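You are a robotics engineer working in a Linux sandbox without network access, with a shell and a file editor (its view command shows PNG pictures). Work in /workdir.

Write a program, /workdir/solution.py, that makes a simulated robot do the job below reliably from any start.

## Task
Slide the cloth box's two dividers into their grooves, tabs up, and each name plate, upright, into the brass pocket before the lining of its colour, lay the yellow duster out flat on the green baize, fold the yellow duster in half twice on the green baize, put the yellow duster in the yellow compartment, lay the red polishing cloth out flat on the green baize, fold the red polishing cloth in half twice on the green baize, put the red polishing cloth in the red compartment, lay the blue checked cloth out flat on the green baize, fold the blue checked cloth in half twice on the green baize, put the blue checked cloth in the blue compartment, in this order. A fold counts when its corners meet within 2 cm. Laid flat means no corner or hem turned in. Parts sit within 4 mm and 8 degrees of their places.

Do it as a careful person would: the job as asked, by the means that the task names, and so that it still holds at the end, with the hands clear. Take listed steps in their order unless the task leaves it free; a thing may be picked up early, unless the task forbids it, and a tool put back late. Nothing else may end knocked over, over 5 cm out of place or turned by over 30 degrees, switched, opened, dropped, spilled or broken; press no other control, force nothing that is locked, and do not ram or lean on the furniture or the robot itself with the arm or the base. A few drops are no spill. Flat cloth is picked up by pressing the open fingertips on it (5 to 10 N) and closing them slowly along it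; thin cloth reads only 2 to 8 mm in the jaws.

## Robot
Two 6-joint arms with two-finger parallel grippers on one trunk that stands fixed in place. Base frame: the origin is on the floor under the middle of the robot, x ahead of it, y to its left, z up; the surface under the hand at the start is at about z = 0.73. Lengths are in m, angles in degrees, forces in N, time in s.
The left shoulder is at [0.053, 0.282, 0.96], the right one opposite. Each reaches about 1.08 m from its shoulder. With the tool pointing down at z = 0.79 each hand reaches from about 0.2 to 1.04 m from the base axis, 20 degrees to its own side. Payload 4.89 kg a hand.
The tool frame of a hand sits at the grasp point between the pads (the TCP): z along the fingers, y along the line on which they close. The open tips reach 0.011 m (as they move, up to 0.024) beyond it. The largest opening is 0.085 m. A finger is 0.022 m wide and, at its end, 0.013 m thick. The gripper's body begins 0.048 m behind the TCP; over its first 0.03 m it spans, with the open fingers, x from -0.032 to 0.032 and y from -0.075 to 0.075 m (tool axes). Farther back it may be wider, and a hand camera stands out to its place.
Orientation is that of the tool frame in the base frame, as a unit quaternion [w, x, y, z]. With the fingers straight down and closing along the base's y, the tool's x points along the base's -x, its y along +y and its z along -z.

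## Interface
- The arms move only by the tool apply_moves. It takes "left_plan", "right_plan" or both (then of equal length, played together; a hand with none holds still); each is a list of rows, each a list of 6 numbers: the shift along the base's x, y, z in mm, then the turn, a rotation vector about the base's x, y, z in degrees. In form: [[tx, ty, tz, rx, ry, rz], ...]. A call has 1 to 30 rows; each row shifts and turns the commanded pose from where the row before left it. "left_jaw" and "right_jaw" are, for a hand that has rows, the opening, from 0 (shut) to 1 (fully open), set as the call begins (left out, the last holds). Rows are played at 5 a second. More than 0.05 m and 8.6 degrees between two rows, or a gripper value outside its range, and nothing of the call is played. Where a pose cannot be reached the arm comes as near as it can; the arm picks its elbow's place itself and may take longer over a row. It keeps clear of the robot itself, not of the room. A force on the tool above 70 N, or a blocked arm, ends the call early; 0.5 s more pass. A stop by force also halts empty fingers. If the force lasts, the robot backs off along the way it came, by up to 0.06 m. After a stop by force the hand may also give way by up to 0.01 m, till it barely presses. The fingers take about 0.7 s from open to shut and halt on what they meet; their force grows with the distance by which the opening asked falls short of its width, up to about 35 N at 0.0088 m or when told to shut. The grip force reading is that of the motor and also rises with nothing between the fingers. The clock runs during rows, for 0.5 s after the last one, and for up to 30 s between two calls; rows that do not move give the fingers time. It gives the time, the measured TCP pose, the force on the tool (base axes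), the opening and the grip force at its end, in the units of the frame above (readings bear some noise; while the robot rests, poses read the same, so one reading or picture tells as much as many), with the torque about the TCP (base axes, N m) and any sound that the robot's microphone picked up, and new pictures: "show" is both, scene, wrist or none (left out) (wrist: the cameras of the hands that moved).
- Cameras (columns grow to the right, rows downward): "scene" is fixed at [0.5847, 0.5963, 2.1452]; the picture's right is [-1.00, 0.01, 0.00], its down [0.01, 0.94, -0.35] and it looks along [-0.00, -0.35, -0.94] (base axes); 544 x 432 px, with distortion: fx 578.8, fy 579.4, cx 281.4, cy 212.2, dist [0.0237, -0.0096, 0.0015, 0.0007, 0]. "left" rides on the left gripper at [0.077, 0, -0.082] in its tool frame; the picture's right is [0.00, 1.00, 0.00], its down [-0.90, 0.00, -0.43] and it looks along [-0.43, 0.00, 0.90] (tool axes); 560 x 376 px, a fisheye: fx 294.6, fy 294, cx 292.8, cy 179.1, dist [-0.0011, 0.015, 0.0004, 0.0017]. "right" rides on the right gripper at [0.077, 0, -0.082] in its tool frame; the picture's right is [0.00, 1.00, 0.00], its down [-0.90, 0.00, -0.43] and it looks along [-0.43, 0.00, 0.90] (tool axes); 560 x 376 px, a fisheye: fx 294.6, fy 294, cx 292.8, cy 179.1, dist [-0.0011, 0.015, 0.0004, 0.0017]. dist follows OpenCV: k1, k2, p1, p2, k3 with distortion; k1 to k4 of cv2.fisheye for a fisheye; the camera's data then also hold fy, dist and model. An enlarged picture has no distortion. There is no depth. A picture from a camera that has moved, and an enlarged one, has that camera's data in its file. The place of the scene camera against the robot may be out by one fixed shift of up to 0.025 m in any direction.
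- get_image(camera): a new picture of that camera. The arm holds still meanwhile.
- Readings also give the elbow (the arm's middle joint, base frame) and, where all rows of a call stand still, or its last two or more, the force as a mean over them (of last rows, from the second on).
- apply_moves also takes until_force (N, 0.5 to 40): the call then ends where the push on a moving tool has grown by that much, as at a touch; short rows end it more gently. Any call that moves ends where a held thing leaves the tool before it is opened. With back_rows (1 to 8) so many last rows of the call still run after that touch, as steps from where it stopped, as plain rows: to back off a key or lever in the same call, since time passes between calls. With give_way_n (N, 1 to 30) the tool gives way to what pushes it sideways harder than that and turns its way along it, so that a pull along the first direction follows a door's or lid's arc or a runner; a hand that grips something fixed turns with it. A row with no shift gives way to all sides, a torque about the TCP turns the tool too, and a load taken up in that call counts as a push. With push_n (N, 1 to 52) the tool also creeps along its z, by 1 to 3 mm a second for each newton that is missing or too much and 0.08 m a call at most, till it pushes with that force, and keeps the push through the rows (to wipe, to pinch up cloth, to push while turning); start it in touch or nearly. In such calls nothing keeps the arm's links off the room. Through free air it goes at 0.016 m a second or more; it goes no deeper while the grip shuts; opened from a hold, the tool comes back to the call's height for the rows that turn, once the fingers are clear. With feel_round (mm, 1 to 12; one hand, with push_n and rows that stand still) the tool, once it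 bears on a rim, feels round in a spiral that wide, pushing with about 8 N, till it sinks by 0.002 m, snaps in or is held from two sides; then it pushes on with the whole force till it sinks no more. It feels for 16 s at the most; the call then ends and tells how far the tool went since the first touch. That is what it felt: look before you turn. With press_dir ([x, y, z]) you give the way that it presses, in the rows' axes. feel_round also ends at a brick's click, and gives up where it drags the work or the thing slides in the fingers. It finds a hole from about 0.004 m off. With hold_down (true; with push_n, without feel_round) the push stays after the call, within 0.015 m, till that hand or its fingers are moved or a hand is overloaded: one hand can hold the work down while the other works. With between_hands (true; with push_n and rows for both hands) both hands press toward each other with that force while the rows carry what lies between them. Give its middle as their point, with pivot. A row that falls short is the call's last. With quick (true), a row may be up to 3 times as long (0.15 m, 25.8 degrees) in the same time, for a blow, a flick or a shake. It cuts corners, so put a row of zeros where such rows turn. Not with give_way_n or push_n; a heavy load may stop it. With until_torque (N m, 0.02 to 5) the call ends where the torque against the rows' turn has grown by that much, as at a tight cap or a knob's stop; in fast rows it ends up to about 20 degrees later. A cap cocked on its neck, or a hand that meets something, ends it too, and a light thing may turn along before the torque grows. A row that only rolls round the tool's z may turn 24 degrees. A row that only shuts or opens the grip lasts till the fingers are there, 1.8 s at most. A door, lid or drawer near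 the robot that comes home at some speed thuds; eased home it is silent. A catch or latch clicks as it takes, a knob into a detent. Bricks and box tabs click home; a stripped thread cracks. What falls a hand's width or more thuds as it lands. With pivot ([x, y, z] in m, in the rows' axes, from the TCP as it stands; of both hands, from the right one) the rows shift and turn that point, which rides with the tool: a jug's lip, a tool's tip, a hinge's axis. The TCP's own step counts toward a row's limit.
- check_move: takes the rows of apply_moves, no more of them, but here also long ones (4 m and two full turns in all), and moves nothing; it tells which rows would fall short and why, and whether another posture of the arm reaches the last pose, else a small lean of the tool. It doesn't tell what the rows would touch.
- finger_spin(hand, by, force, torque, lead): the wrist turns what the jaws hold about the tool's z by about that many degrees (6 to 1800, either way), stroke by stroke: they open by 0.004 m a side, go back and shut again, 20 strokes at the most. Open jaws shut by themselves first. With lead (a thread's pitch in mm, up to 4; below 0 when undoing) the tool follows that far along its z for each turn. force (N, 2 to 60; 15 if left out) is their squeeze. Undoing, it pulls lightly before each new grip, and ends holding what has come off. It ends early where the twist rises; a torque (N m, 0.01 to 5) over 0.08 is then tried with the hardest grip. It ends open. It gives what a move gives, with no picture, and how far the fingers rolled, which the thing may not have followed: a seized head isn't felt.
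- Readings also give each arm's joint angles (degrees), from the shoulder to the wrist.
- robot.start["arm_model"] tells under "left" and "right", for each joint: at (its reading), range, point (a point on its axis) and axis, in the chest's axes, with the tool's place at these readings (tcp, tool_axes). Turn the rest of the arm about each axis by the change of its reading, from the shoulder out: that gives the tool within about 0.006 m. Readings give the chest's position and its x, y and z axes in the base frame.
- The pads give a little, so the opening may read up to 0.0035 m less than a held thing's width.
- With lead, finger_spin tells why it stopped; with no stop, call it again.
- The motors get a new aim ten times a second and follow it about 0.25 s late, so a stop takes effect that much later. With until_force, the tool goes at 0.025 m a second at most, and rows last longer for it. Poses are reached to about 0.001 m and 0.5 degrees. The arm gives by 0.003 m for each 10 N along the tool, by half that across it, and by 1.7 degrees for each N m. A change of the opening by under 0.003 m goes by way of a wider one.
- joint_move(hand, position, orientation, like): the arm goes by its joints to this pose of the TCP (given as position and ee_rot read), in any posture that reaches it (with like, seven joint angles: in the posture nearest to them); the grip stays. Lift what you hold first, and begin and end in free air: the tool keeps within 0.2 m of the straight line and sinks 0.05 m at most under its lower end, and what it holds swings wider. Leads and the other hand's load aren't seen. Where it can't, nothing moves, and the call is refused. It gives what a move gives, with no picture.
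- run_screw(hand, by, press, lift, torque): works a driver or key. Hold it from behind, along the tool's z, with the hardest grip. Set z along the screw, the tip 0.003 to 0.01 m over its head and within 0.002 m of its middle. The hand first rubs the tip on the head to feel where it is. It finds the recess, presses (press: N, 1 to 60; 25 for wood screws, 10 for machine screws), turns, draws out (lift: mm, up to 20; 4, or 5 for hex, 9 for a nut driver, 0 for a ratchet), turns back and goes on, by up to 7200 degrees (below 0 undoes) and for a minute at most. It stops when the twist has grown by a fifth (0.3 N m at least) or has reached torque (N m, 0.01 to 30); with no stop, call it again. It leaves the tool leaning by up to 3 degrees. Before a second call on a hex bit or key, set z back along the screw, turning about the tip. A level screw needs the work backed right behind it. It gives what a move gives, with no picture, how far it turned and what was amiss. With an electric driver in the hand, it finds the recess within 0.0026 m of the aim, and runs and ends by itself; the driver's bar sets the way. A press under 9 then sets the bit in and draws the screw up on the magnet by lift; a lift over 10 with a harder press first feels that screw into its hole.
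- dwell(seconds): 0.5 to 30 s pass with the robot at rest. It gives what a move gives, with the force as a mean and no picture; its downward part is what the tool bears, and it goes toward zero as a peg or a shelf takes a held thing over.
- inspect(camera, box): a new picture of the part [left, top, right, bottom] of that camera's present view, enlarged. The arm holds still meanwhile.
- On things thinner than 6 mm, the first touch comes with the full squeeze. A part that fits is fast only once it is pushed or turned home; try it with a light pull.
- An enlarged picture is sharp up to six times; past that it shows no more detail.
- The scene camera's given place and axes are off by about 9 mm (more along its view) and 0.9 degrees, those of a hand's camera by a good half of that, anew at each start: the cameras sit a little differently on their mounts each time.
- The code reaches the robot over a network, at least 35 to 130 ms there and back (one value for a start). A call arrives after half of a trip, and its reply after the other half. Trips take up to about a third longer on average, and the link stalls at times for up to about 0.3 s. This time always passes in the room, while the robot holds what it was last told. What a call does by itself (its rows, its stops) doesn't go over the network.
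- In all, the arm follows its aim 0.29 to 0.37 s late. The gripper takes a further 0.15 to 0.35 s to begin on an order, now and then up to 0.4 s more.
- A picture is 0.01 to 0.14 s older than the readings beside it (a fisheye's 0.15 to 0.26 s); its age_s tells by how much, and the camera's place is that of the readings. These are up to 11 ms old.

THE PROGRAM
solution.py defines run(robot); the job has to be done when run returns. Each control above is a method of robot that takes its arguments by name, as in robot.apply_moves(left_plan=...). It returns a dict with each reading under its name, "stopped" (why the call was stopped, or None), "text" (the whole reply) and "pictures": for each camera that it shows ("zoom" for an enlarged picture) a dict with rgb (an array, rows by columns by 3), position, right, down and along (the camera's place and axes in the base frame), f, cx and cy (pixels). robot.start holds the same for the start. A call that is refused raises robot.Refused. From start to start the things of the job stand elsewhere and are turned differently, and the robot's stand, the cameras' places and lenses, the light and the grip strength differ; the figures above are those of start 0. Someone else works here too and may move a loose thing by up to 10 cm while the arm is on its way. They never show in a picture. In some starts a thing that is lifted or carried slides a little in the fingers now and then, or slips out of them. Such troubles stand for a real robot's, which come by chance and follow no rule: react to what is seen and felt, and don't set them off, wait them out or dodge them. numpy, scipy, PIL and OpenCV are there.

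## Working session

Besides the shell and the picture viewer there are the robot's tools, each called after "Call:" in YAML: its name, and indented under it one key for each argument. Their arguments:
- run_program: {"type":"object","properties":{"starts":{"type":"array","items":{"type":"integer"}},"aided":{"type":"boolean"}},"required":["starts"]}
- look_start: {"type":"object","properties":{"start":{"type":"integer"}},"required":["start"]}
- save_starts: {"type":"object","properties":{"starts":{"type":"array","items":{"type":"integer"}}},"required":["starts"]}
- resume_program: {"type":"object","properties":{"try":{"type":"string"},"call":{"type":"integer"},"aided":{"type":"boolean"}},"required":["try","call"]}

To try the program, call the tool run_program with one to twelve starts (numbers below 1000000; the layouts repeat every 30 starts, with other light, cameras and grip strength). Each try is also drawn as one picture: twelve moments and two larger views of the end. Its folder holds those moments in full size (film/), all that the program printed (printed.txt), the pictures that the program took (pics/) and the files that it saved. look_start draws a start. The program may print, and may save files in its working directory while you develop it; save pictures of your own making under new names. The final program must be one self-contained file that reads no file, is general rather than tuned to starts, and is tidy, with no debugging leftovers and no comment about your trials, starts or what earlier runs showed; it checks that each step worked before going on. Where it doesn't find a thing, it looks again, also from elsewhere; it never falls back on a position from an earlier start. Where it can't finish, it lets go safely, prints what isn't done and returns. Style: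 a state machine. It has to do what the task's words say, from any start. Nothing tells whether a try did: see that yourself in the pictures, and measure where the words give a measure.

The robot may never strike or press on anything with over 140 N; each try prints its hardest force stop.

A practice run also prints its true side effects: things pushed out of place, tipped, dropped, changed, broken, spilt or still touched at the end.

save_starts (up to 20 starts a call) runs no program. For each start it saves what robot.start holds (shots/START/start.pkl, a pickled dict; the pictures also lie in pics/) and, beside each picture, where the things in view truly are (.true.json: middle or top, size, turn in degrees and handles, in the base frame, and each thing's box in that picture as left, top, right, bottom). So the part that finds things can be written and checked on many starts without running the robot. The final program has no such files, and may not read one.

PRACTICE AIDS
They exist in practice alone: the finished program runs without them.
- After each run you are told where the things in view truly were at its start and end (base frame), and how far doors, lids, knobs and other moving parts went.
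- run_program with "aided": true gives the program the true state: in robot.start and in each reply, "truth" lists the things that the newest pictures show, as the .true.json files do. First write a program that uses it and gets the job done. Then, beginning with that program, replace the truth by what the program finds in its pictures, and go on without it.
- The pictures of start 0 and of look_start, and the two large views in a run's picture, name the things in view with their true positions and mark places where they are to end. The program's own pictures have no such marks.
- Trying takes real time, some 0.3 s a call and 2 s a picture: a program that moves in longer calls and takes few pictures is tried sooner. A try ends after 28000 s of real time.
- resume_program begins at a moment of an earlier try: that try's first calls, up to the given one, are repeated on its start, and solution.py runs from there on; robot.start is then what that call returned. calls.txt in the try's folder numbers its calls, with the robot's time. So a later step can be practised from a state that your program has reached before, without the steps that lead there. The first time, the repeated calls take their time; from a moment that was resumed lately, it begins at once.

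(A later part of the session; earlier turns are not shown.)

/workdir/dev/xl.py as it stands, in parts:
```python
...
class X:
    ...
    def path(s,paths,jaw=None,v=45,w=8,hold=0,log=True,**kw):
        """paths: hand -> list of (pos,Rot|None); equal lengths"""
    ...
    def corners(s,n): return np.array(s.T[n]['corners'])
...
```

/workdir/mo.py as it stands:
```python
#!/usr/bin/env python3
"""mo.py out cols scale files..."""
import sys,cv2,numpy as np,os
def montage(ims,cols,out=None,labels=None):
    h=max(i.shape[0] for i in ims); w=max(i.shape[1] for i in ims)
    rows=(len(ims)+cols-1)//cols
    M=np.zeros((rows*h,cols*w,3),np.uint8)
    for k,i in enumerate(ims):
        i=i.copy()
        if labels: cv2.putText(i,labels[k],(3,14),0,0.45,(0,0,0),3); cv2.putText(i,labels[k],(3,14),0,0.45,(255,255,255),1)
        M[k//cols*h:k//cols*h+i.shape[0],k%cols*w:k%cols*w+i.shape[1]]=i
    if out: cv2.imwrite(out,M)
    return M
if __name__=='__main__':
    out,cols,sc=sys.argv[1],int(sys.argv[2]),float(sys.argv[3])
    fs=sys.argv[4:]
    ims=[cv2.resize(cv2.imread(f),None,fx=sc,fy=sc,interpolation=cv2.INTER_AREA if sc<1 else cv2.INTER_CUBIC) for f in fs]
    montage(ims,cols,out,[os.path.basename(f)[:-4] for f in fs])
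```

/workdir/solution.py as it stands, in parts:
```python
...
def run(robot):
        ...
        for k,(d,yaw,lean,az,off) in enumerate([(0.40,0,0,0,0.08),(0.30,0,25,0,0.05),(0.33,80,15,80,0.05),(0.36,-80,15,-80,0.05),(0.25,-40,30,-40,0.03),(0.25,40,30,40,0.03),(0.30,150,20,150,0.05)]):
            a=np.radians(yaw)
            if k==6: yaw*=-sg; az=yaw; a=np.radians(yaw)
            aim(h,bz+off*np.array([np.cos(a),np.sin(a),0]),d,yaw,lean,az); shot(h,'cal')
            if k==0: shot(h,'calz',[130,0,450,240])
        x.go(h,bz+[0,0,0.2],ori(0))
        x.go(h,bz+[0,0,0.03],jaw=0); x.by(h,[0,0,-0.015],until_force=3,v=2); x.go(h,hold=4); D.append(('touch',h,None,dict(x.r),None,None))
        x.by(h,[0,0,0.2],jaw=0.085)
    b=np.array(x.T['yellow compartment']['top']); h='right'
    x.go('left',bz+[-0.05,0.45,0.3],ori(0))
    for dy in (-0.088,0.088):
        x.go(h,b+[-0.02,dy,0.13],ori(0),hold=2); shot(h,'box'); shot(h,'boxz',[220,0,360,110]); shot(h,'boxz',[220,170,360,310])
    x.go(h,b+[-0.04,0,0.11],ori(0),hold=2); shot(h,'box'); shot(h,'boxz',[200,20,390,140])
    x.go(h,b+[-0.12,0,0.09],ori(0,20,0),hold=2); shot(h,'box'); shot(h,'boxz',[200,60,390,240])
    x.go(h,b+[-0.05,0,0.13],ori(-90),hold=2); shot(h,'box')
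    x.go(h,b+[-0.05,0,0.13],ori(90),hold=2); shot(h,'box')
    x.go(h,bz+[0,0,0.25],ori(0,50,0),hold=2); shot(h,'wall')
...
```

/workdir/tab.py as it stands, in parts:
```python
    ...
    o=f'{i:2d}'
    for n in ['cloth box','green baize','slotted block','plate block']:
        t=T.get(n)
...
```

View /workdir/v/a.png

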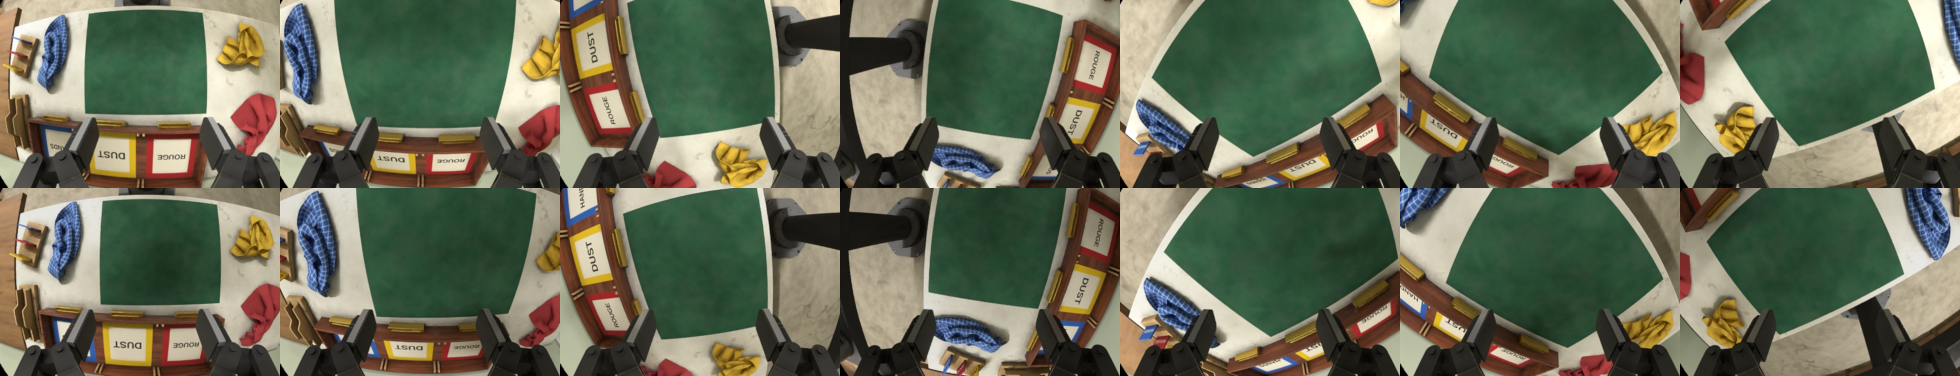

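View /workdir/v/b.png

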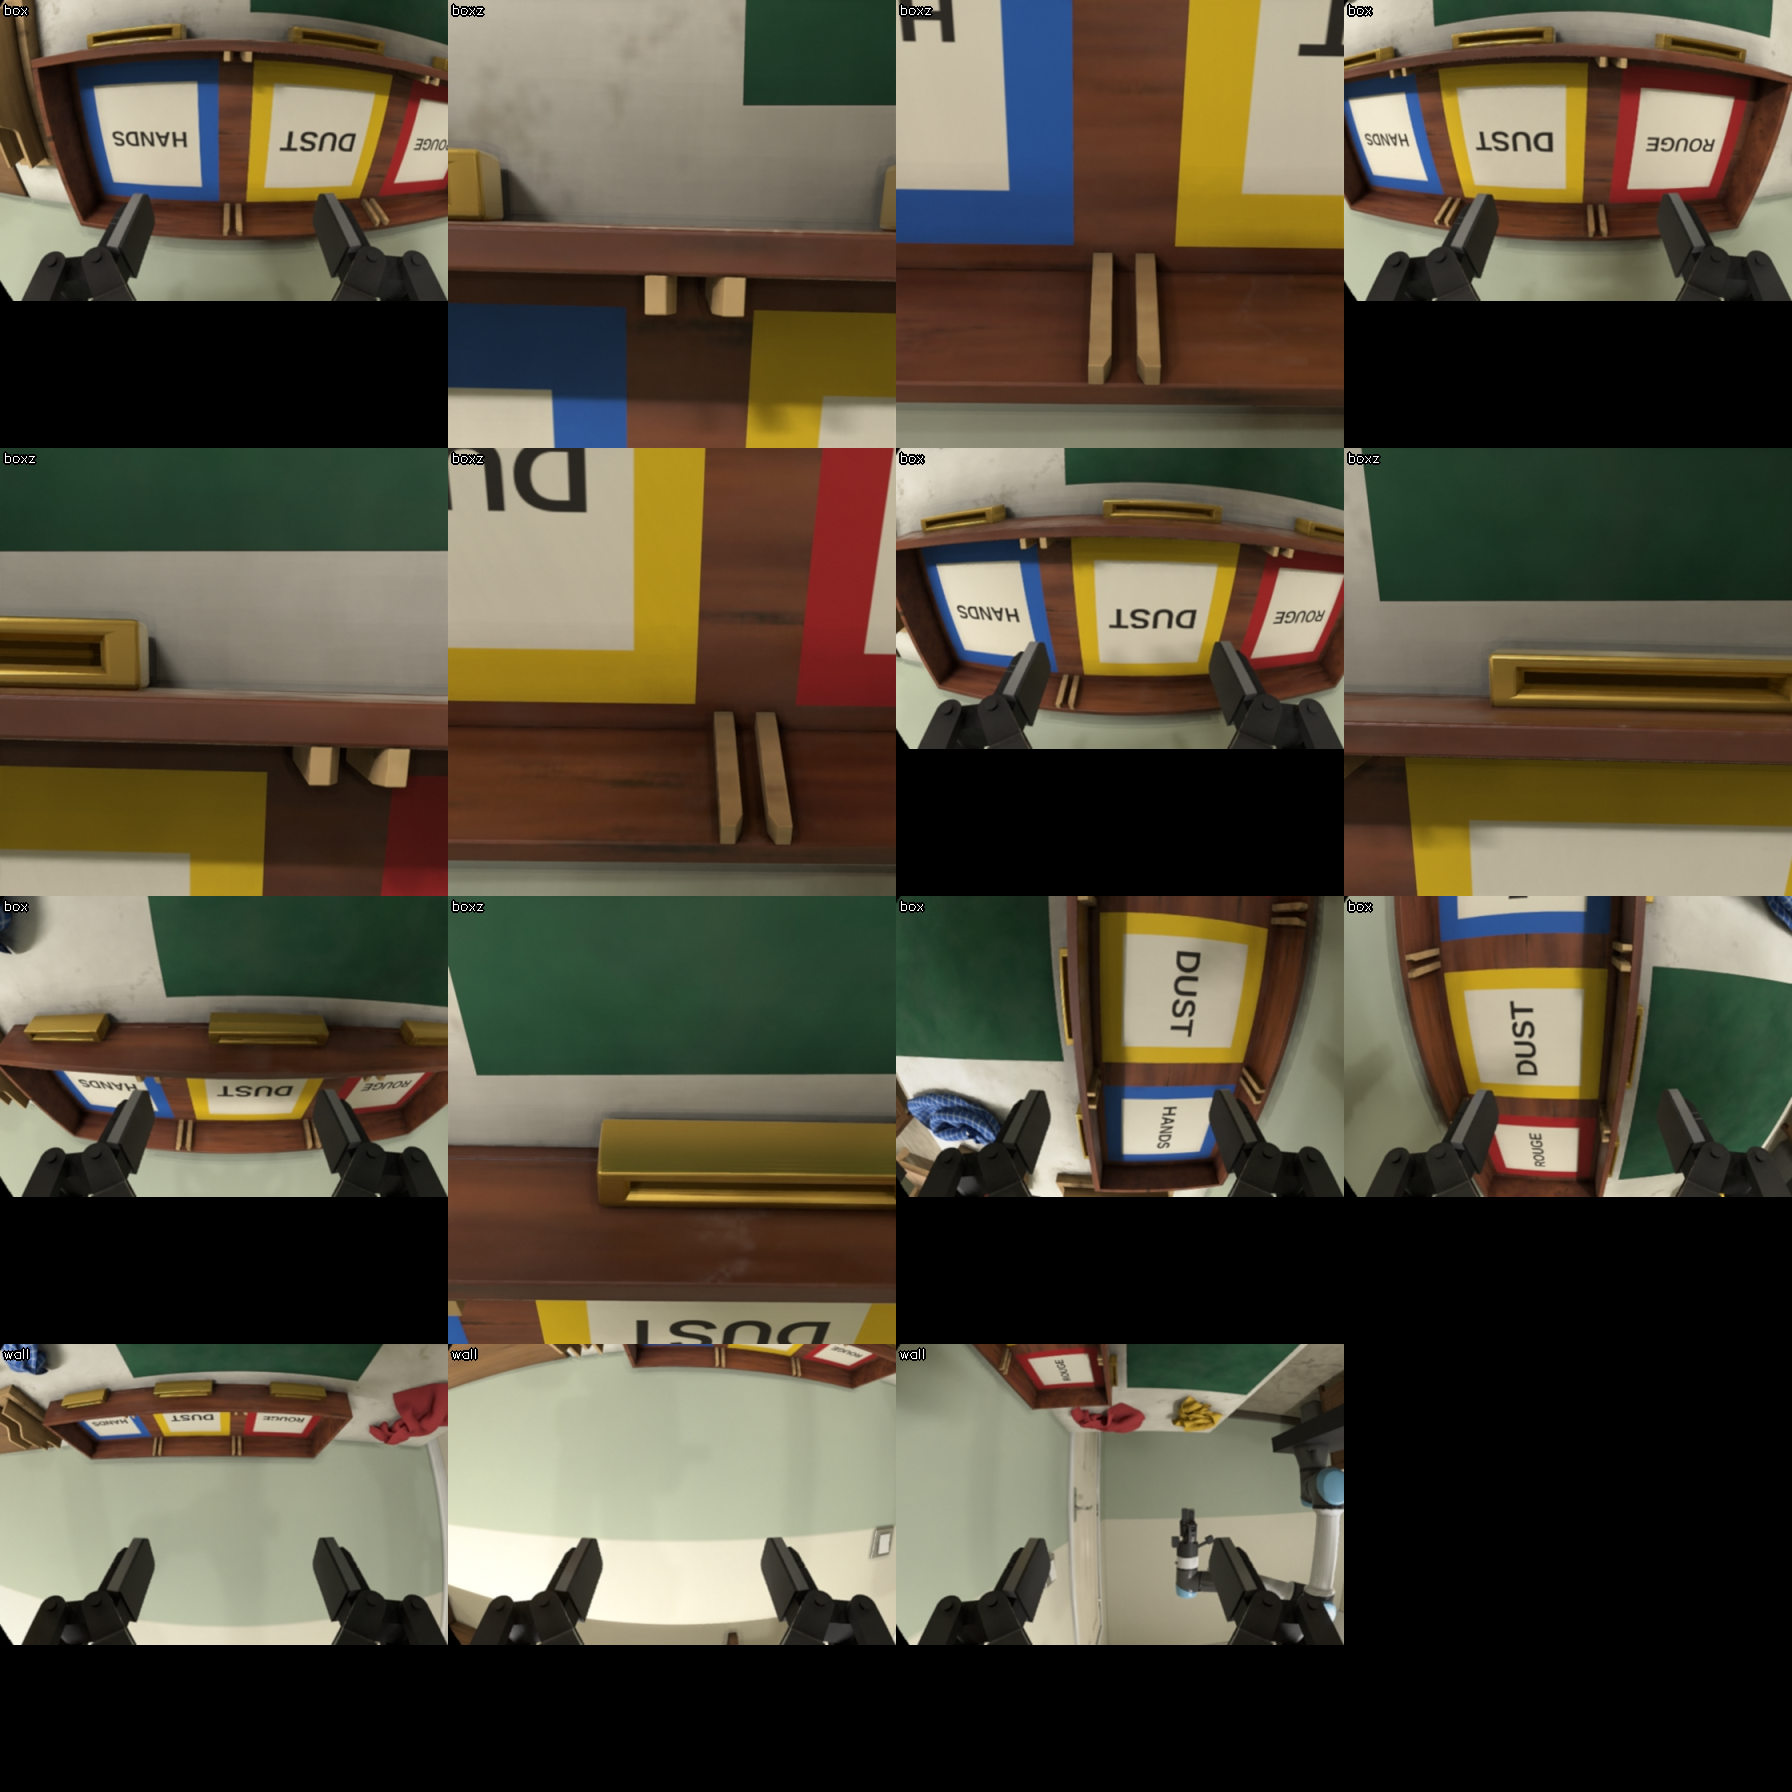

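```bash
cd /workdir; python3 - <<'E'
import pickle,cv2,numpy as np
from scipy.spatial.transform import Rotation as Rot
np.set_printoptions(precision=2,suppress=True,linewidth=200)
D,T=pickle.load(open('runs/005_start0/data.pkl','rb'))
for t,h,p,r,cp,cR in D:
    if t in('cal','touch'):
        L=[l for l in r['text'].split('\n') if not l.startswith(('left_','right_','t:','chest'))]
        print(t,h,r[h+'_position'],r[h+'_joint angles'],L)
        if p is not None:
            q=r[h+'_ee_rot'];R=Rot.from_quat([q[1],q[2],q[3],q[0]]).as_matrix()
            print('   ',(p['position']-R@[0.077,0,-0.082]-r[h+'_position'])*1000, R.T@p['along']*1000)
print([k for k in r])
E
```

```text
cal left [0.7265, 0.0475, 1.0224] [16.8, 64.8, 0.0, 3.9, 45.2, 83.0, 15.2] ['left hand out of reach, approached as far as the arm can: row 6 (row 6: joint 3 at its end (1 is at the shoulder); short by 0.009 m and 1.0 degrees)', "left joints allow a turn about the tool's z of: [190.0, -160.0]"]
    [-0.01  0.19  0.76] [-430.08   -1.39  902.85]
cal left [0.6129, 0.047, 0.9174] [22.4, 28.3, 0.0, 88.3, 116.9, 90.1, 22.5] ["left joints allow a turn about the tool's z of: [190.0, -150.0]"]
    [0.19 0.04 1.06] [-430.49    0.6   902.6 ]
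cal left [0.6163, 0.0726, 0.9528] [16.7, 23.6, 0.0, 90.5, 115.3, 80.8, 97.0] ["left joints allow a turn about the tool's z of: [270.0, -70.0]"]
    [0.07 0.43 0.67] [-429.62    0.64  902.98]
cal left [0.6146, 0.0315, 0.983] [26.3, 30.3, 0.0, 73.8, 98.1, 97.5, -53.2] ["left joints allow a turn about the tool's z of: [120.0, -220.0]"]
    [-0.11 -0.27  0.75] [-430.48    0.9   902.57]
cal left [0.6023, 0.0554, 0.8708] [21.4, 28.2, 0.0, 98.1, 131.4, 88.2, -18.6] ["left joints allow a turn about the tool's z of: [150.0, -190.0]"]
    [-0.11 -0.14  0.72] [-431.62    0.89  902.09]
cal left [0.6033, 0.0406, 0.8699] [25.0, 30.7, 0.0, 93.2, 126.4, 94.8, 64.7] ["left joints allow a turn about the tool's z of: [240.0, -110.0]"]
    [0.13 0.16 0.81] [-429.69   -0.45  903.04]
cal left [0.6001, 0.0418, 0.9047] [24.7, 27.9, 0.0, 91.6, 121.6, 93.8, 175.5] ['left hand out of reach, approached as far as the arm can: row 15 (row 15: joint 6 at its end (1 is at the shoulder); short by 0.002 m and 5.0 degrees)', "left joints allow a turn about the tool's z of: [350.0, 0.0]"]
    [-0.07 -0.04  0.42] [-429.32   -1.21  903.2 ]
touch left [0.6002, 0.0423, 0.7557] [24.5, 40.6, 0.0, 96.8, 138.9, 93.5, 175.3] ["left joints allow a turn about the tool's z of: [350.0, 0.0]", 'stops so far: 1, the hardest at 70 N']
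cal right [0.7145, -0.0073, 1.0238] [19.8, 65.8, 0.0, 1.8, 46.2, 82.4, 18.2] ['right hand out of reach, approached as far as the arm can: row 10 (row 10: joint 3 at its end (1 is at the shoulder); short by 0.008 m and 1.0 degrees)', "right joints allow a turn about the tool's z of: [150.0, -190.0]", 'stops so far: 1, the hardest at 70 N']
    [-0.47  0.11 -0.58] [-431.62    0.17  902.09]
cal right [0.5988, -0.0089, 0.9196] [26.3, 28.9, 0.0, 87.6, 118.6, 91.0, 26.3] ["right joints allow a turn about the tool's z of: [140.0, -200.0]", 'stops so far: 1, the hardest at 70 N']
    [-0.03  0.34 -0.1 ] [-430.08    0.5   902.85]
cal right [0.6041, 0.017, 0.9555] [29.7, 33.5, 0.0, 72.9, 101.3, 95.7, -50.1] ["right joints allow a turn about the tool's z of: [220.0, -120.0]", 'stops so far: 1, the hardest at 70 N']
    [-0.37  0.18 -0.15] [-430.55   -0.81  902.55]
cal right [0.6023, -0.0249, 0.9852] [21.8, 23.9, 0.0, 84.9, 110.5, 82.5, 102.0] ["right joints allow a turn about the tool's z of: [70.0, -270.0]", 'stops so far: 1, the hardest at 70 N']
    [-0.11  0.32 -0.4 ] [-432.12    0.32  901.82]
cal right [0.589, 0.0003, 0.8728] [29.5, 32.1, 0.0, 90.6, 125.6, 96.8, 69.3] ["right joints allow a turn about the tool's z of: [100.0, -240.0]", 'stops so far: 1, the hardest at 70 N']
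    [-0.16  0.6  -0.22] [-431.08   -1.7   902.36]
cal right [0.5903, -0.0148, 0.8725] [25.1, 29.0, 0.0, 97.1, 133.3, 88.1, -14.8] ["right joints allow a turn about the tool's z of: [190.0, -160.0]", 'stops so far: 1, the hardest at 70 N']
    [-0.16  0.28 -0.31] [-430.49   -0.1   902.67]
cal right [0.5849, 0.0001, 0.925] [28.1, 28.5, 0.0, 86.9, 116.3, 92.4, -121.6] ["right joints allow a turn about the tool's z of: [290.0, -50.0]", 'stops so far: 1, the hardest at 70 N']
    [-0.41  0.62 -0.19] [-429.42   -1.03  903.07]
touch right [0.5979, -0.0069, 0.7548] [26.6, 42.1, 0.0, 94.2, 138.7, 91.2, 26.7] ["right joints allow a turn about the tool's z of: [140.0, -200.0]", 'stops so far: 1, the hardest at 70 N']
['stopped', 'text', 't', 'left_position', 'left_ee_rot', 'left_contact_force', 'left_wrist_torque', 'left_opening', 'left_grip_force', 'left_joint angles', 'left_elbow', 'right_position', 'right_ee_rot', 'right_contact_force', 'right_wrist_torque', 'right_opening', 'right_grip_force', 'right_joint angles', 'right_elbow', "right joints allow a turn about the tool's z of", 'chest position', 'chest axes', 'stops so far', 'truth', 'pictures']
```

```bash
mkdir -p /workdir/src; cd /workdir/src; cat > a_geometry.py <<'E'
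import cv2
import numpy as np
from scipy.optimize import least_squares
from scipy.spatial.transform import Rotation

HANDS = ("left", "right")
OTHER = {"left": "right", "right": "left"}
SIDE = {"left": 1.0, "right": -1.0}
UP = np.array([0.0, 0.0, 1.0])


class Trouble(Exception):
    """A step did not work and cannot go on as planned."""


# ---------------------------------------------------------------- geometry

def unit(v):
    v = np.asarray(v, float)
    return v / max(np.linalg.norm(v), 1e-12)


def at(xy, z):
    return np.array([xy[0], xy[1], z], float)


def heading(v):
    return float(np.degrees(np.arctan2(v[1], v[0])))


def toward(degrees):
    return np.array([np.cos(np.radians(degrees)), np.sin(np.radians(degrees))])


def wrap(degrees, period=360.0):
    return (degrees + period / 2) % period - period / 2


def across(v):
    return np.array([-v[1], v[0]])


def turn(vector_degrees):
    return Rotation.from_rotvec(np.asarray(vector_degrees, float), degrees=True).as_matrix()


def turn_between(a, b):
    """The rotation vector, in degrees about the base axes, that takes a to b."""
    return Rotation.from_matrix(b @ a.T).as_rotvec(degrees=True)


def pointing(yaw=0.0, lean=0.0, azimuth=0.0):
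    """Tool axes: fingers down, turned by yaw, then leaned so that they point toward azimuth."""
    axis = -across(toward(azimuth))
    return turn(at(axis, 0) * lean) @ turn(UP * yaw) @ np.diag([-1.0, 1.0, -1.0])


class Pose:
    """A rigid placement: axes as the columns of r, origin p."""

    def __init__(self, p, r=None):
        self.p = np.array(p, float)
        self.r = np.eye(3) if r is None else np.array(r, float)

    @staticmethod
    def flat(x, y, z, yaw):
        return Pose([x, y, z], turn(UP * yaw))

    def __call__(self, points):
        return np.asarray(points, float) @ self.r.T + self.p

    def __mul__(self, other):
        return Pose(self(other.p), self.r @ other.r)

    def inverse(self):
        return Pose(-self.r.T @ self.p, self.r.T)

    def shifted(self, by):
        return Pose(self.p + np.asarray(by, float), self.r)

    def nudged(self, six):
        """Shifted (mm) and turned (degrees) along and about its own axes."""
        return self * Pose(np.asarray(six[:3]) / 1000, turn(six[3:]))

    @property
    def yaw(self):
        return heading(self.r[:, 0])


def rectangle(half_x, half_y, z=0.0, middle=(0.0, 0.0)):
    """Corners, counter-clockwise."""
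    return np.array([[middle[0] + a * half_x, middle[1] + b * half_y, z]
                     for a, b in ((1, 1), (-1, 1), (-1, -1), (1, -1))])


def sides(corners):
    return [(corners[k], corners[(k + 1) % len(corners)]) for k in range(len(corners))]


# ---------------------------------------------------------------- pictures

def sample(image, pixels):
    """Bilinear samples of an image at an array of (column, row) positions."""
    shape = pixels.shape[:-1]
    flat = np.ascontiguousarray(pixels, np.float32).reshape(-1, 2)
    count = len(flat)
    flat = np.vstack([flat, np.zeros((-count % 1024, 2), np.float32)]).reshape(-1, 1024, 2)
    out = cv2.remap(image, flat, None, cv2.INTER_LINEAR, borderMode=cv2.BORDER_CONSTANT)
    return out.reshape((-1,) + image.shape[2:])[:count].reshape(shape + image.shape[2:])


class View:
    """A picture with its camera; mount is the correction of the camera's given place."""

    def __init__(self, camera, picture, mount=np.zeros(6)):
        self.camera = camera
        self.rgb = picture["rgb"].astype(np.float32)
        self.size = np.array(self.rgb.shape[1::-1])
        axes = np.column_stack([picture["right"], picture["down"], picture["along"]])
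        self.given = Pose(picture["position"], Rotation.from_matrix(axes).as_matrix())
        self.focal = np.array([picture["f"], picture.get("fy", picture["f"])])
        self.centre = np.array([picture["cx"], picture["cy"]])
        self.model = picture.get("model")
        self.dist = picture.get("dist")
        self.pose = self.given.nudged(mount)

    def project(self, points, pose=None):
        c = (pose or self.pose).inverse()(points)
        if self.model == "fisheye":
            r = np.maximum(np.hypot(c[..., 0], c[..., 1]), 1e-9)
            angle = np.arctan2(r, c[..., 2])
            xy = c[..., :2] * (self._bent(np.minimum(angle, 1.5)) / r)[..., None]
        else:
            xy = c[..., :2] / np.maximum(c[..., 2:], 1e-3)
            if self.model:
                xy = self._distorted(np.clip(xy, -1.5, 1.5))
        return xy * self.focal + self.centre

    def _bent(self, angle):
        return angle * (1 + sum(k * angle ** (2 * n + 2) for n, k in enumerate(self.dist)))

    def _distorted(self, xy):
        k1, k2, p1, p2, k3 = self.dist
        x, y = xy[..., 0], xy[..., 1]
        s = x * x + y * y
        g = 1 + s * (k1 + s * (k2 + s * k3))
        return np.stack([x * g + 2 * p1 * x * y + p2 * (s + 2 * x * x),
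                         y * g + p1 * (s + 2 * y * y) + 2 * p2 * x * y], -1)

    def rays(self, pixels):
        seen = (np.asarray(pixels, float) - self.centre) / self.focal
        if self.model == "fisheye":
            r = np.maximum(np.linalg.norm(seen, axis=-1, keepdims=True), 1e-9)
            angle = r.copy()
            for _ in range(6):
                angle -= (self._bent(angle) - r) * angle / self._bent(angle)
            d = np.concatenate([seen / r * np.sin(angle), np.cos(angle)], -1)
        else:
            xy = seen.copy()
            for _ in range(6 if self.model else 0):
                xy -= self._distorted(xy) - seen
            d = np.concatenate([xy, np.ones_like(xy[..., :1])], -1)
            d /= np.linalg.norm(d, axis=-1, keepdims=True)
        return d @ self.pose.r.T

    def on_level(self, pixels, z):
        """Where the pixels' rays meet the level plane at z."""
        d = self.rays(pixels)
        return self.pose.p + d * ((z - self.pose.p[2]) / np.minimum(d[..., 2:], -1e-6))

    def shows(self, pixels, margin=1.0):
        return np.all((pixels >= margin) & (pixels <= self.size - 1 - margin), axis=-1)

    def colours(self, points):
        """The colours seen at points of the room; black where they are out of the picture."""
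        pixels = self.project(points)
        return sample(self.rgb, pixels) * self.shows(pixels)[..., None]


class Plan:
    """A grid of square cells on a level plane; rows run along x and columns along y."""

    def __init__(self, low, high, z, cell):
        self.low, self.cell = np.array(low, float), cell
        self.shape = tuple(np.round((np.array(high) - self.low) / cell).astype(int))
        rows, columns = np.indices(self.shape)
        self.points = np.dstack([self.low[0] + rows * cell, self.low[1] + columns * cell,
                                 np.full(self.shape, float(z))])

    def place(self, pixels):
        return self.low + np.asarray(pixels, float)[..., ::-1] * self.cell

    def pixel(self, points):
        return ((np.asarray(points, float)[..., :2] - self.low) / self.cell)[..., ::-1]

    def region(self, polygon):
        mask = np.zeros(self.shape, np.uint8)
        cv2.fillPoly(mask, [np.round(self.pixel(polygon) * 16).astype(np.int32)], 1, shift=4)
        return mask > 0


def hue_saturation_value(rgb):
    hsv = cv2.cvtColor(np.ascontiguousarray(rgb, np.float32).reshape(-1, 1, 3) / 255, cv2.COLOR_RGB2HSV)
    return [hsv[..., k].reshape(rgb.shape[:-1]) for k in range(3)]


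HUES = {"green": (150, 40, 0.30), "yellow": (47, 15, 0.60), "red": (356, 12, 0.52),
        "blue": (218, 22, 0.35)}


def coloured(rgb, colour):
    """Which of the samples have the named colour; "pale" is the table top or a label."""
    hue, saturation, value = hue_saturation_value(rgb)
    if colour == "pale":
        return (saturation < 0.36) & (value > 0.27)
    middle, spread, least = HUES[colour]
    return (np.abs(wrap(hue - middle)) < spread) & (saturation > least) & (value > 0.08)


def biggest_patch(mask):
    count, labels, stats, _ = cv2.connectedComponentsWithStats(mask.astype(np.uint8))
    if count < 2:
        return np.zeros(mask.shape, bool)
    return labels == 1 + np.argmax(stats[1:, cv2.CC_STAT_AREA])


def morph(mask, how, size):
    disc = cv2.getStructuringElement(cv2.MORPH_ELLIPSE, (size, size))
    return cv2.morphologyEx(mask.astype(np.uint8), how, disc) > 0


def trace_edge(view, a, b, reach, test, spacing=4.0):
    """Find the edge that is expected from a to b, at most reach pixels to either side.

    test(colours on the left, colours on the right) tells where a step is of the right
    kind, left and right as seen in the picture when going from a to b. Gives the shares
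    along the edge at which it was found, the pixels, and the picture's normals there.
    """
    coarse = view.project(a + np.linspace(0, 1, 9)[:, None] * (b - a))
    count = int(np.clip(np.linalg.norm(np.diff(coarse, axis=0), axis=1).sum() / spacing, 3, 80))
    share = (np.arange(count) + 0.5) / count
    points = a + share[:, None] * (b - a)
    pixels = view.project(points)
    along = view.project(points + 1e-3 * (b - a)) - pixels
    along /= np.maximum(np.linalg.norm(along, axis=1, keepdims=True), 1e-9)
    normal = np.column_stack([-along[:, 1], along[:, 0]])
    offsets = np.arange(-np.ceil(reach) - 3.5, np.ceil(reach) + 3.6, 0.5)
    lines = pixels[:, None] + offsets[:, None] * normal[:, None]
    profile = sum(sample(view.rgb, lines + k * along[:, None]) for k in (-1.0, 0.0, 1.0)) / 3
    inner = np.arange(7, len(offsets) - 7)
    before, after = profile[:, inner - 6], profile[:, inner + 6]
    step = np.linalg.norm(profile[:, inner + 2] - profile[:, inner - 2], axis=-1)
    visible = view.shows(lines[:, inner - 7], 2) & view.shows(lines[:, inner + 7], 2)
    best = np.argmax(step * (test(before, after) & visible), axis=1)
    k = np.arange(count)
    good = (test(before, after) & visible)[k, best] & (step[k, best] > 10)
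    left, right = before[k, best], after[k, best]
    window = profile[k[:, None], inner[best][:, None] + np.arange(-5, 6)]
    blend = np.einsum("nkc,nc->nk", window - left[:, None], right - left)
    blend /= np.maximum(np.sum((right - left) ** 2, axis=1), 1.0)[:, None]
    where = offsets[inner[best]] + 0.5 * (5.5 - np.clip(blend, 0, 1).sum(axis=1))
    return share[good], (pixels + where[:, None] * normal)[good], normal[good]


def fit_edges(views, edges, start, sigma, reaches, cameras=None):
    """Fit a model's numbers so that its edges lie on those in the pictures.

    edges(numbers) lists (a, b, test); sigma is how far each number may stray from start;
    reaches are the search widths of the passes, in metres; cameras(numbers, view), if
    given, is the pose of a view's camera. Gives the numbers and, for each edge, the
    number of pixels that agree with them.
    """
    start, sigma = np.array(start, float), np.array(sigma, float)
    numbers = start.copy()
    support = np.zeros(len(edges(numbers)))
    for reach in reaches:
        found = []
        for view in views:
            if cameras:
                view.pose = cameras(numbers, view)
            parts = []
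            for index, (a, b, test) in enumerate(edges(numbers)):
                width = reach * view.focal[0] / np.linalg.norm((a + b) / 2 - view.pose.p)
                share, pixels, normal = trace_edge(view, a, b, max(width, 1.5), test)
                parts.append(np.column_stack([np.full(len(share), index), share, pixels, normal]))
            found.append(np.vstack(parts))

        def misses(scaled):
            trial = start + scaled * sigma
            ends = np.array([edge[:2] for edge in edges(trial)])
            out = []
            for view, rows in zip(views, found):
                a, b = ends[rows[:, 0].astype(int)].transpose(1, 0, 2)
                seen = view.project(a + rows[:, 1:2] * (b - a), cameras(trial, view) if cameras else None)
                out.append(np.sum((seen - rows[:, 2:4]) * rows[:, 4:6], axis=1))
            return np.concatenate(out + [0.4 * scaled])

        scaled = least_squares(misses, (numbers - start) / sigma, loss="soft_l1", f_scale=0.4, max_nfev=25).x
        scaled = least_squares(misses, scaled, loss="cauchy", f_scale=0.6, max_nfev=15).x
        numbers = start + scaled * sigma
        indices = np.vstack(found)[:, 0].astype(int)
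        support = np.bincount(indices, np.abs(misses(scaled)[:len(indices)]) < 1.0, len(support))
        fit_edges.last = (found, misses(scaled)[:len(indices)])  #DBG
    if cameras:
        for view in views:
            view.pose = cameras(numbers, view)
    return numbers, support


def between(left, right):
    """An edge test for two named colours."""
    return lambda a, b: coloured(a, left) & coloured(b, right)
E
cd ..; cat > dev/t_cal.py <<'E'
import sys,pickle,time; sys.path.insert(0,'/workdir/src'); sys.path.insert(0,'/workdir')
from a_geometry import *
np.set_printoptions(precision=2,suppress=True,linewidth=200)
def calib(D,T,sel=None):
    V=[View(h,p) for t,h,p,*_ in D if t=='cal']
    if sel: V=[V[i+o] for o in (0,7) for i in sel]
    b=T['green baize']['top']
    def edges(n):
        P=Pose.flat(n[0],n[1],n[2],n[3])(rectangle(n[4]/2,n[5]/2))
        return [(a,b,between('green','pale')) for a,b in sides(P)]
    cams=lambda n,v: v.given.nudged(n[6:12] if v.camera=='left' else n[12:18])
    t=time.time()
    n,s=fit_edges(V,edges,[b[0],b[1],.73,0,.305,.35]+[0]*12,[.02,.02,.01,2,.003,.003]+[4,4,4,.5,.5,.5]*2,[0.015,0.004,0.001],cams)
    f,m=fit_edges.last
    print(n[:6]*[1000,1000,1000,1,1000,1000],n[6:12],n[12:],s,'rms',np.sqrt(np.median(m**2))*1.48,time.time()-t)
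    k=0
    if not sel:
      for r in f:
        mm=m[k:k+len(r)];k+=len(r); print([f'{np.median(mm[r[:,0]==e]):.2f}' for e in range(4) if (r[:,0]==e).sum()>3],end=' ')
      print()
    return n
if __name__=='__main__':
  for s in (0,7):
    D,T=pickle.load(open(f'/workdir/runs/005_start{s}/data.pkl','rb'))
    n=calib(D,T); pickle.dump(n,open(f'/workdir/dev/cal{s}.pkl','wb'))
    calib(D,T,[1,2,3]); calib(D,T,[0,4,5]); calib(D,T,[0,2,3,4,5])
E
python3 dev/t_cal.py
```

```text
[617.44  39.91 731.42  -0.11 303.25 348.16] [-2.1  -1.49  4.08 -0.63 -0.21  0.08] [ 0.28 -3.21  2.27 -0.3   0.17  0.23] [637. 651. 692. 807.] rms 0.22032720210750176 2.6807963848114014
['-0.10', '-0.45', '-0.22', '0.43'] ['-0.03', '-0.04', '-0.10'] ['-0.08', '0.13', '-0.20'] ['0.20', '-0.03', '-0.35', '-0.09'] ['-0.06', '0.10', '-0.02', '-0.16'] ['0.15', '0.17', '0.05', '-0.17'] ['0.30', '0.19', '-0.17', '0.36'] ['0.33', '0.09', '-0.37', '-0.08'] ['-0.34', '-0.07', '0.06', '-0.04'] ['0.01', '-0.01', '0.12', '-0.15'] ['-0.10', '-0.17', '-0.04'] ['-0.52', '-0.25', '0.19', '0.09'] ['0.22', '-0.08', '0.11', '0.18'] ['-0.06', '-0.01', '0.27', '0.27'] 
[617.47  39.94 730.1   -0.08 302.97 347.79] [-1.51 -1.32  5.84 -0.51 -0.26 -0.  ] [ 0.13 -4.16  3.96 -0.36  0.2   0.21] [240. 232. 279. 344.] rms 0.11750960956068472 0.9431657791137695
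[617.49  40.07 731.75   0.12 303.37 348.3 ] [-2.01 -1.92  3.68 -0.74 -0.14 -0.12] [-0.64 -2.64  2.1  -0.29  0.38  0.03] [290. 279. 320. 394.] rms 0.21887544128066913 1.2584397792816162
[617.46  39.94 731.66  -0.04 303.57 348.48] [-2.11 -1.5   3.66 -0.65 -0.18  0.  ] [-0.25 -2.77  1.87 -0.27  0.27  0.18] [411. 500. 470. 632.] rms 0.19350103822161463 1.8910179138183594
[657.53  40.34 732.47  -0.2  285.55 349.77] [-3.77  5.22 -0.81 -0.22  0.04  0.32] [-2.67  0.26 -2.75  0.5   0.75  0.52] [580. 651. 686.  13.] rms 0.17021922764607397 2.6576454639434814
['0.13', '-0.01', '-0.17', '0.43'] ['-0.03', '0.37', '0.27'] ['0.07', '0.10'] ['0.42', '-0.09', '-0.10'] ['-0.08', '0.10', '0.17'] ['-0.00', '-0.05', '-0.13'] ['-0.12', '0.02', '-0.18'] ['0.02', '-0.40', '-0.22'] ['0.04', '0.12', '-0.06'] ['-0.08', '-0.11', '0.20'] ['0.09', '-0.06'] ['0.40', '0.19'] ['-0.03', '-0.07', '-0.18'] ['-0.00', '-0.06', '0.12'] 
[657.34  40.34 732.78  -0.17 285.53 349.79] [-3.56  5.15 -1.59 -0.22  0.02  0.26] [-2.43  0.45 -3.3   0.54  0.72  0.47] [232. 230. 284.   4.] rms 0.12024087483674537 1.4414558410644531
[657.91  40.34 732.9    0.07 285.41 349.33] [-3.89  5.59 -0.75 -0.21  0.12  0.07] [-3.73  0.03 -1.99  0.38  0.96  0.33] [240. 288. 315.   9.] rms 0.11446435186689058 1.4427399635314941
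[658.11  40.32 732.3   -0.14 286.68 349.77] [-4.05  5.04 -0.69 -0.24  0.1   0.28] [-2.87  0.02 -2.49  0.47  0.78  0.49] [363. 483. 478.   7.] rms 0.1724191139999101 2.7771477699279785
```

```bash
cd /workdir; python3 - <<'E'
import re
s=open('src/a_geometry.py').read()
s=s.replace("""    left, right = before[k, best], after[k, best]
    window = profile[k[:, None], inner[best][:, None] + np.arange(-5, 6)]
""","""    left, right = before[k, best] ** GAMMA, after[k, best] ** GAMMA
    window = profile[k[:, None], inner[best][:, None] + np.arange(-5, 6)] ** GAMMA
""").replace('''UP = np.array([0.0, 0.0, 1.0])
''','''UP = np.array([0.0, 0.0, 1.0])
GAMMA = 2.2
''')
open('src/a_geometry.py','w').write(s)
E
cat > dev/t_cal2.py <<'E'
import sys,pickle,time; sys.path.insert(0,'/workdir/src'); sys.path.insert(0,'/workdir')
from a_geometry import *
import a_geometry as g
np.set_printoptions(precision=2,suppress=True,linewidth=200)
def calib(D,T,mode,sel=None):
    V=[View(h,p) for t,h,p,*_ in D if t in('cal','calz')]
    for v in V: v.f0=v.focal.copy(); v.c0=v.centre.copy()
    b=T['green baize']['top']
    def edges(n):
        P=Pose.flat(n[0],n[1],n[2],n[3])(rectangle(n[4]/2,n[5]/2))
        return [(a,b,between('green','pale')) for a,b in sides(P)]
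    def cams(n,v):
        e=n[18:24] if v.camera=='left' else n[24:30]
        if v.model: v.focal=v.f0*(1+e[0]/100); v.centre=v.c0+e[1:3]
        return v.given.nudged(n[6:12] if v.camera=='left' else n[12:18]).shifted(e[3:]/1000)
    t=time.time()
    e=[1e-6]*6
    if 'f' in mode: e[:3]=[1,2,2]
    if 'o' in mode: e[3:]=[1,1,1]
    n,s=fit_edges(V,edges,[b[0],b[1],.73,0,.305,.35]+[0]*24,[.02,.02,.01,2,.0003,.003]+[4,4,4,.5,.5,.5]*2+e*2,[0.012,0.004,0.001],cams)
    f,m=fit_edges.last
    print(mode,n[:6]*[1000,1000,1000,1,1000,1000],n[6:12],n[12:18],n[18:24],n[24:],s,'rms %.3f'%(np.sqrt(np.median(m**2))*1.48))
    k=0
    for r in f:
        mm=m[k:k+len(r)];k+=len(r); print(','.join([f'{np.median(mm[r[:,0]==e]):.2f}' for e in range(4) if (r[:,0]==e).sum()>3]),end=' | ')
    print()
    return n
for s in (0,7):
    D,T=pickle.load(open(f'/workdir/runs/005_start{s}/data.pkl','rb'))
    for m in ('','f','o'): n=calib(D,T,m)
E
python3 dev/t_cal2.py
```

```text
 [617.5   39.97 730.73  -0.1  304.59 349.61] [-1.58 -1.7   4.22 -0.61 -0.28  0.07] [ 0.14 -3.4   2.27 -0.28  0.19  0.22] [-0.  0. -0.  0.  0.  0.] [ 0. -0. -0.  0. -0.  0.] [793. 810. 849. 968.] rms 0.203
0.01,-0.82,-0.36,0.81 | -0.25,-0.04,0.03,-0.19 | 0.03,-0.04,0.00 | 0.11,0.08,-0.08 | 0.19,-0.10,-0.27,0.03 | 0.07,0.17,-0.19,-0.13 | 0.13,0.20,0.03,-0.17 | 0.34,0.22,-0.23,0.33 | 0.23,-0.32,-0.37,0.30 | 0.05,0.20,0.05,-0.15 | -0.43,-0.18,0.07,-0.01 | 0.06,-0.05,-0.00,-0.10 | -0.15,-0.02,0.02 | -0.67,-0.23,0.13,0.04 | 0.05,-0.07,0.17,0.08 | -0.10,0.05,0.30,0.20 | 
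f [617.45  39.96 731.86  -0.1  304.52 349.52] [-2.19 -1.43  3.43 -0.56 -0.22  0.07] [ 0.28 -3.08  1.23 -0.22  0.18  0.22] [-0.05 -0.19 -0.46 -0.    0.    0.  ] [ 0.04  0.01 -0.45  0.   -0.    0.  ] [793. 813. 846. 968.] rms 0.174
-0.10,-0.45,-0.23,0.40 | -0.04,-0.06,-0.03,-0.06 | 0.01,-0.03,-0.06 | -0.06,0.14,-0.12 | 0.27,0.01,-0.41,-0.10 | 0.00,0.14,-0.10,-0.13 | 0.15,0.19,0.04,-0.13 | 0.37,0.19,-0.29,0.41 | 0.30,0.08,-0.35,-0.03 | 0.02,0.00,0.02,-0.04 | -0.39,-0.05,0.11,-0.01 | -0.03,0.03,0.15,-0.13 | -0.08,-0.14,-0.01 | -0.66,-0.28,0.23,0.09 | 0.12,-0.10,0.11,0.15 | -0.13,0.05,0.33,0.25 | 
o [617.43  40.03 730.82   0.14 304.77 349.93] [-1.25 -0.75  3.25 -0.52 -0.29 -0.17] [ 0.02 -4.06  2.71 -0.35  0.28 -0.01] [ 0.    0.   -0.   -0.19  0.21 -0.82] [ 0.   -0.   -0.    0.2  -0.21  0.8 ] [790. 812. 847. 968.] rms 0.184
0.02,-0.76,-0.27,0.73 | -0.24,0.04,0.17,-0.30 | -0.03,-0.05,0.13 | 0.01,0.02,-0.05 | 0.21,-0.16,-0.11,0.10 | -0.04,-0.05,-0.18,0.01 | 0.17,0.09,-0.00,-0.19 | 0.21,0.15,-0.02,0.34 | 0.23,-0.33,-0.35,0.38 | 0.08,0.15,0.08,-0.07 | -0.24,-0.06,0.02,-0.12 | 0.12,-0.09,-0.11,-0.05 | 0.03,-0.08,-0.11 | -0.37,-0.10,-0.02,0.00 | 0.12,0.01,0.09,-0.02 | 0.03,0.06,0.15,0.14 | 
 [659.71  40.38 731.24  -0.19 290.27 350.3 ] [-3.1   4.55  0.27 -0.22 -0.07  0.31] [-2.48  0.   -1.84  0.57  0.71  0.5 ] [ 0.  0. -0. -0.  0. -0.] [ 0.  0. -0.  0. -0.  0.] [689. 784. 845.   4.] rms 0.192
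0.15,-0.57,-0.44 | -0.13,0.15,0.13 | 0.00,0.05,0.17 | 0.24,-0.04 | 0.28,-0.27,-0.04 | 0.06,0.13,0.00 | -0.02,-0.09,-0.18 | -0.13,0.04,-0.09 | 0.03,-0.98,-0.44 | -0.18,0.19,0.21 | 0.12,0.04,-0.13 | 0.08,-0.21,-0.09 | -0.19,0.13 | 0.42,0.05 | 0.02,-0.01,-0.07 | -0.16,-0.03,0.07 | 
f [660.13  40.36 732.59  -0.18 291.32 350.34] [-3.74  5.03 -1.09 -0.15 -0.01  0.32] [-2.77  0.25 -3.42  0.61  0.71  0.5 ] [ 0.05 -0.24 -0.5  -0.   -0.   -0.  ] [ 0.14 -0.3  -0.53  0.   -0.    0.  ] [691. 809. 848.   4.] rms 0.139
0.05,-0.06,-0.21 | -0.00,0.00,-0.01 | -0.02,0.32,0.29 | 0.06,0.06 | 0.43,-0.09,-0.16 | -0.03,0.09,0.13 | 0.01,-0.03,-0.08 | -0.08,0.03,-0.20 | 0.01,-0.37,-0.25 | -0.10,-0.00,-0.05 | 0.05,0.18,-0.01 | -0.07,-0.13,0.24 | 0.07,-0.00 | 0.33,0.21 | -0.05,-0.05,-0.18 | -0.00,-0.05,0.16 | 
o [660.25  40.38 731.17  -0.23 291.38 350.44] [-3.11  4.62  0.13 -0.21 -0.08  0.35] [-2.48 -0.12 -1.78  0.56  0.7   0.54] [ 0.   -0.   -0.    0.07  0.04 -0.1 ] [-0.    0.    0.   -0.05 -0.04  0.09] [688. 784. 846.   5.] rms 0.189
0.17,-0.57,-0.44 | -0.12,0.15,0.14 | -0.02,0.06,0.18 | 0.24,-0.01 | 0.28,-0.27,-0.02 | 0.02,0.13,0.02 | -0.04,-0.07,-0.18 | -0.15,0.06,-0.09 | 0.06,-0.99,-0.42 | -0.13,0.18,0.23 | 0.11,0.03,-0.13 | 0.09,-0.22,-0.10 | -0.18,0.13 | 0.44,0.03 | -0.03,-0.02,-0.08 | -0.10,-0.05,0.07 | 
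```

```bash
cd /workdir; sed -i 's/self.centre = np.array(\[picture\["cx"\], picture\["cy"\]\])/self.centre = np.array([picture["cx"], picture["cy"]]) - 0.5/' src/a_geometry.py
sed -i 's/\[.02,.02,.01,2,.003,.003\]/[.02,.02,.01,2,1e-9,1e-9]/' dev/t_cal.py; python3 dev/t_cal.py | grep rms
cat > dev/t_meas.py <<'E'
import sys,pickle,time; sys.path.insert(0,'/workdir/src'); sys.path.insert(0,'/workdir')
from a_geometry import *
from mo import montage
def load(s):
    D,T=pickle.load(open(f'/workdir/runs/005_start{s}/data.pkl','rb')); n=pickle.load(open(f'/workdir/dev/cal{s}.pkl','rb'))
    return [(t,View(h,p,n[6:12] if h=='left' else n[12:18])) for t,h,p,*_ in D if p is not None and h!='scene'],T
def rect(v,F,o,u,w,ur,wr,cell,tick=0.01):
    """image of plane F(o+a*u+b*w); columns a, rows b"""
    a=np.arange(ur[0],ur[1],cell); b=np.arange(wr[0],wr[1],cell)
    P=np.array(o)+a[None,:,None]*np.array(u)+b[:,None,None]*np.array(w)
    im=v.colours(F(P)); im=np.ascontiguousarray((255*(im/255)**0.8).astype(np.uint8)[...,::-1])
    for t in np.arange(np.ceil(ur[0]/tick)*tick,ur[1],tick):
        x=int(round((t-ur[0])/cell)); cv2.line(im,(x,0),(x,8),(255,255,0)); cv2.putText(im,f'{t*1000:.0f}',(x-8,20),0,.35,(255,255,0))
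        for s in np.arange(np.ceil(wr[0]/tick)*tick,wr[1],tick):
            y=int(round((s-wr[0])/cell)); cv2.circle(im,(x,y),1,(255,255,0),-1)
    for s in np.arange(np.ceil(wr[0]/tick)*tick,wr[1],tick):
        y=int(round((s-wr[0])/cell)); cv2.putText(im,f'{s*1000:.0f}',(2,y+4),0,.35,(255,255,0))
    return im
if __name__=='__main__':
    V,T=load(0); c=T['yellow compartment']; B=[v for t,v in V if t[:3]=='box']
    F=Pose.flat(c['top'][0],c['top'][1],0.73,-91.4)
    X,Y,Z=np.eye(3)
    ims=[rect(B[6],F,[0,0,.006],X,Y,(-.28,.28),(-.11,.11),.0003,.02)]
    cv2.imwrite('/workdir/v/a.png',ims[0])
    ims=[rect(B[1],F,[0,0,.05],X,Y,(.06,.12),(-.11,-.07),.0001,.005),rect(B[2],F,[0,0,.05],X,Y,(.06,.12),(.07,.11),.0001,.005),rect(B[2],F,[0,.082,0],X,Z,(.06,.12),(0,.06),.0001,.005),
     rect(B[4],F,[0,0,.05],X,Y,(-.12,-.06),(-.11,-.07),.0001,.005),rect(B[5],F,[0,0,.05],X,Y,(-.12,-.06),(.07,.11),.0001,.005),rect(B[9],F,[0,-.11,0],X,Z,(0,.06),(-.01,.05),.0001,.005)]
    montage(ims,3,'/workdir/v/b.png')
E
python3 dev/t_meas.py
```

```text
[617.47  39.98 732.06  -0.11 305.   350.  ] [-2.29 -1.14  2.7  -0.52 -0.27  0.08] [ 0.24 -2.81  0.78 -0.19  0.08  0.23] [638. 653. 693. 808.] rms 0.20401228908547056 1.985574722290039
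[617.5   40.04 730.33  -0.07 305.   350.  ] [-1.78 -1.14  4.41 -0.41 -0.31 -0.02] [ 0.08 -4.04  2.47 -0.27  0.1   0.19] [241. 232. 278. 343.] rms 0.12192004730060495 0.8462893962860107
[617.49  40.13 732.4    0.12 305.   350.  ] [-1.99 -1.56  2.43 -0.62 -0.23 -0.12] [-0.58 -2.28  0.74 -0.17  0.26  0.01] [290. 279. 320. 391.] rms 0.20467210694226554 0.9847242832183838
[617.46  39.99 732.27  -0.05 305.   350.  ] [-2.23 -1.19  2.55 -0.54 -0.25  0.01] [-0.2  -2.43  0.67 -0.15  0.16  0.17] [411. 503. 470. 632.] rms 0.18027605496618138 1.5744566917419434
[667.1   40.32 732.91  -0.17 305.   350.  ] [-3.76  5.23 -0.94 -0.13 -0.05  0.3 ] [-2.76  0.36 -2.91  0.61  0.68  0.5 ] [575. 650. 685.   0.] rms 0.17431747605731343 1.89870023727417
[666.9   40.33 733.34  -0.13 305.   350.  ] [-3.52  5.23 -1.74 -0.12 -0.08  0.22] [-2.7   0.47 -3.48  0.63  0.67  0.44] [229. 231. 286.   0.] rms 0.11661532064770572 0.8041563034057617
[667.38  40.42 733.26   0.08 305.   350.  ] [-3.93  5.55 -1.14 -0.13  0.04  0.08] [-3.7   0.26 -2.53  0.49  0.86  0.31] [240. 288. 310.   0.] rms 0.11543319722071921 0.9220330715179443
[667.09  40.32 732.74  -0.11 305.   350.  ] [-4.03  4.97 -0.82 -0.16  0.01  0.25] [-2.93  0.14 -2.65  0.58  0.7   0.45] [364. 483. 473.   0.] rms 0.19475214340315222 1.3459446430206299
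```

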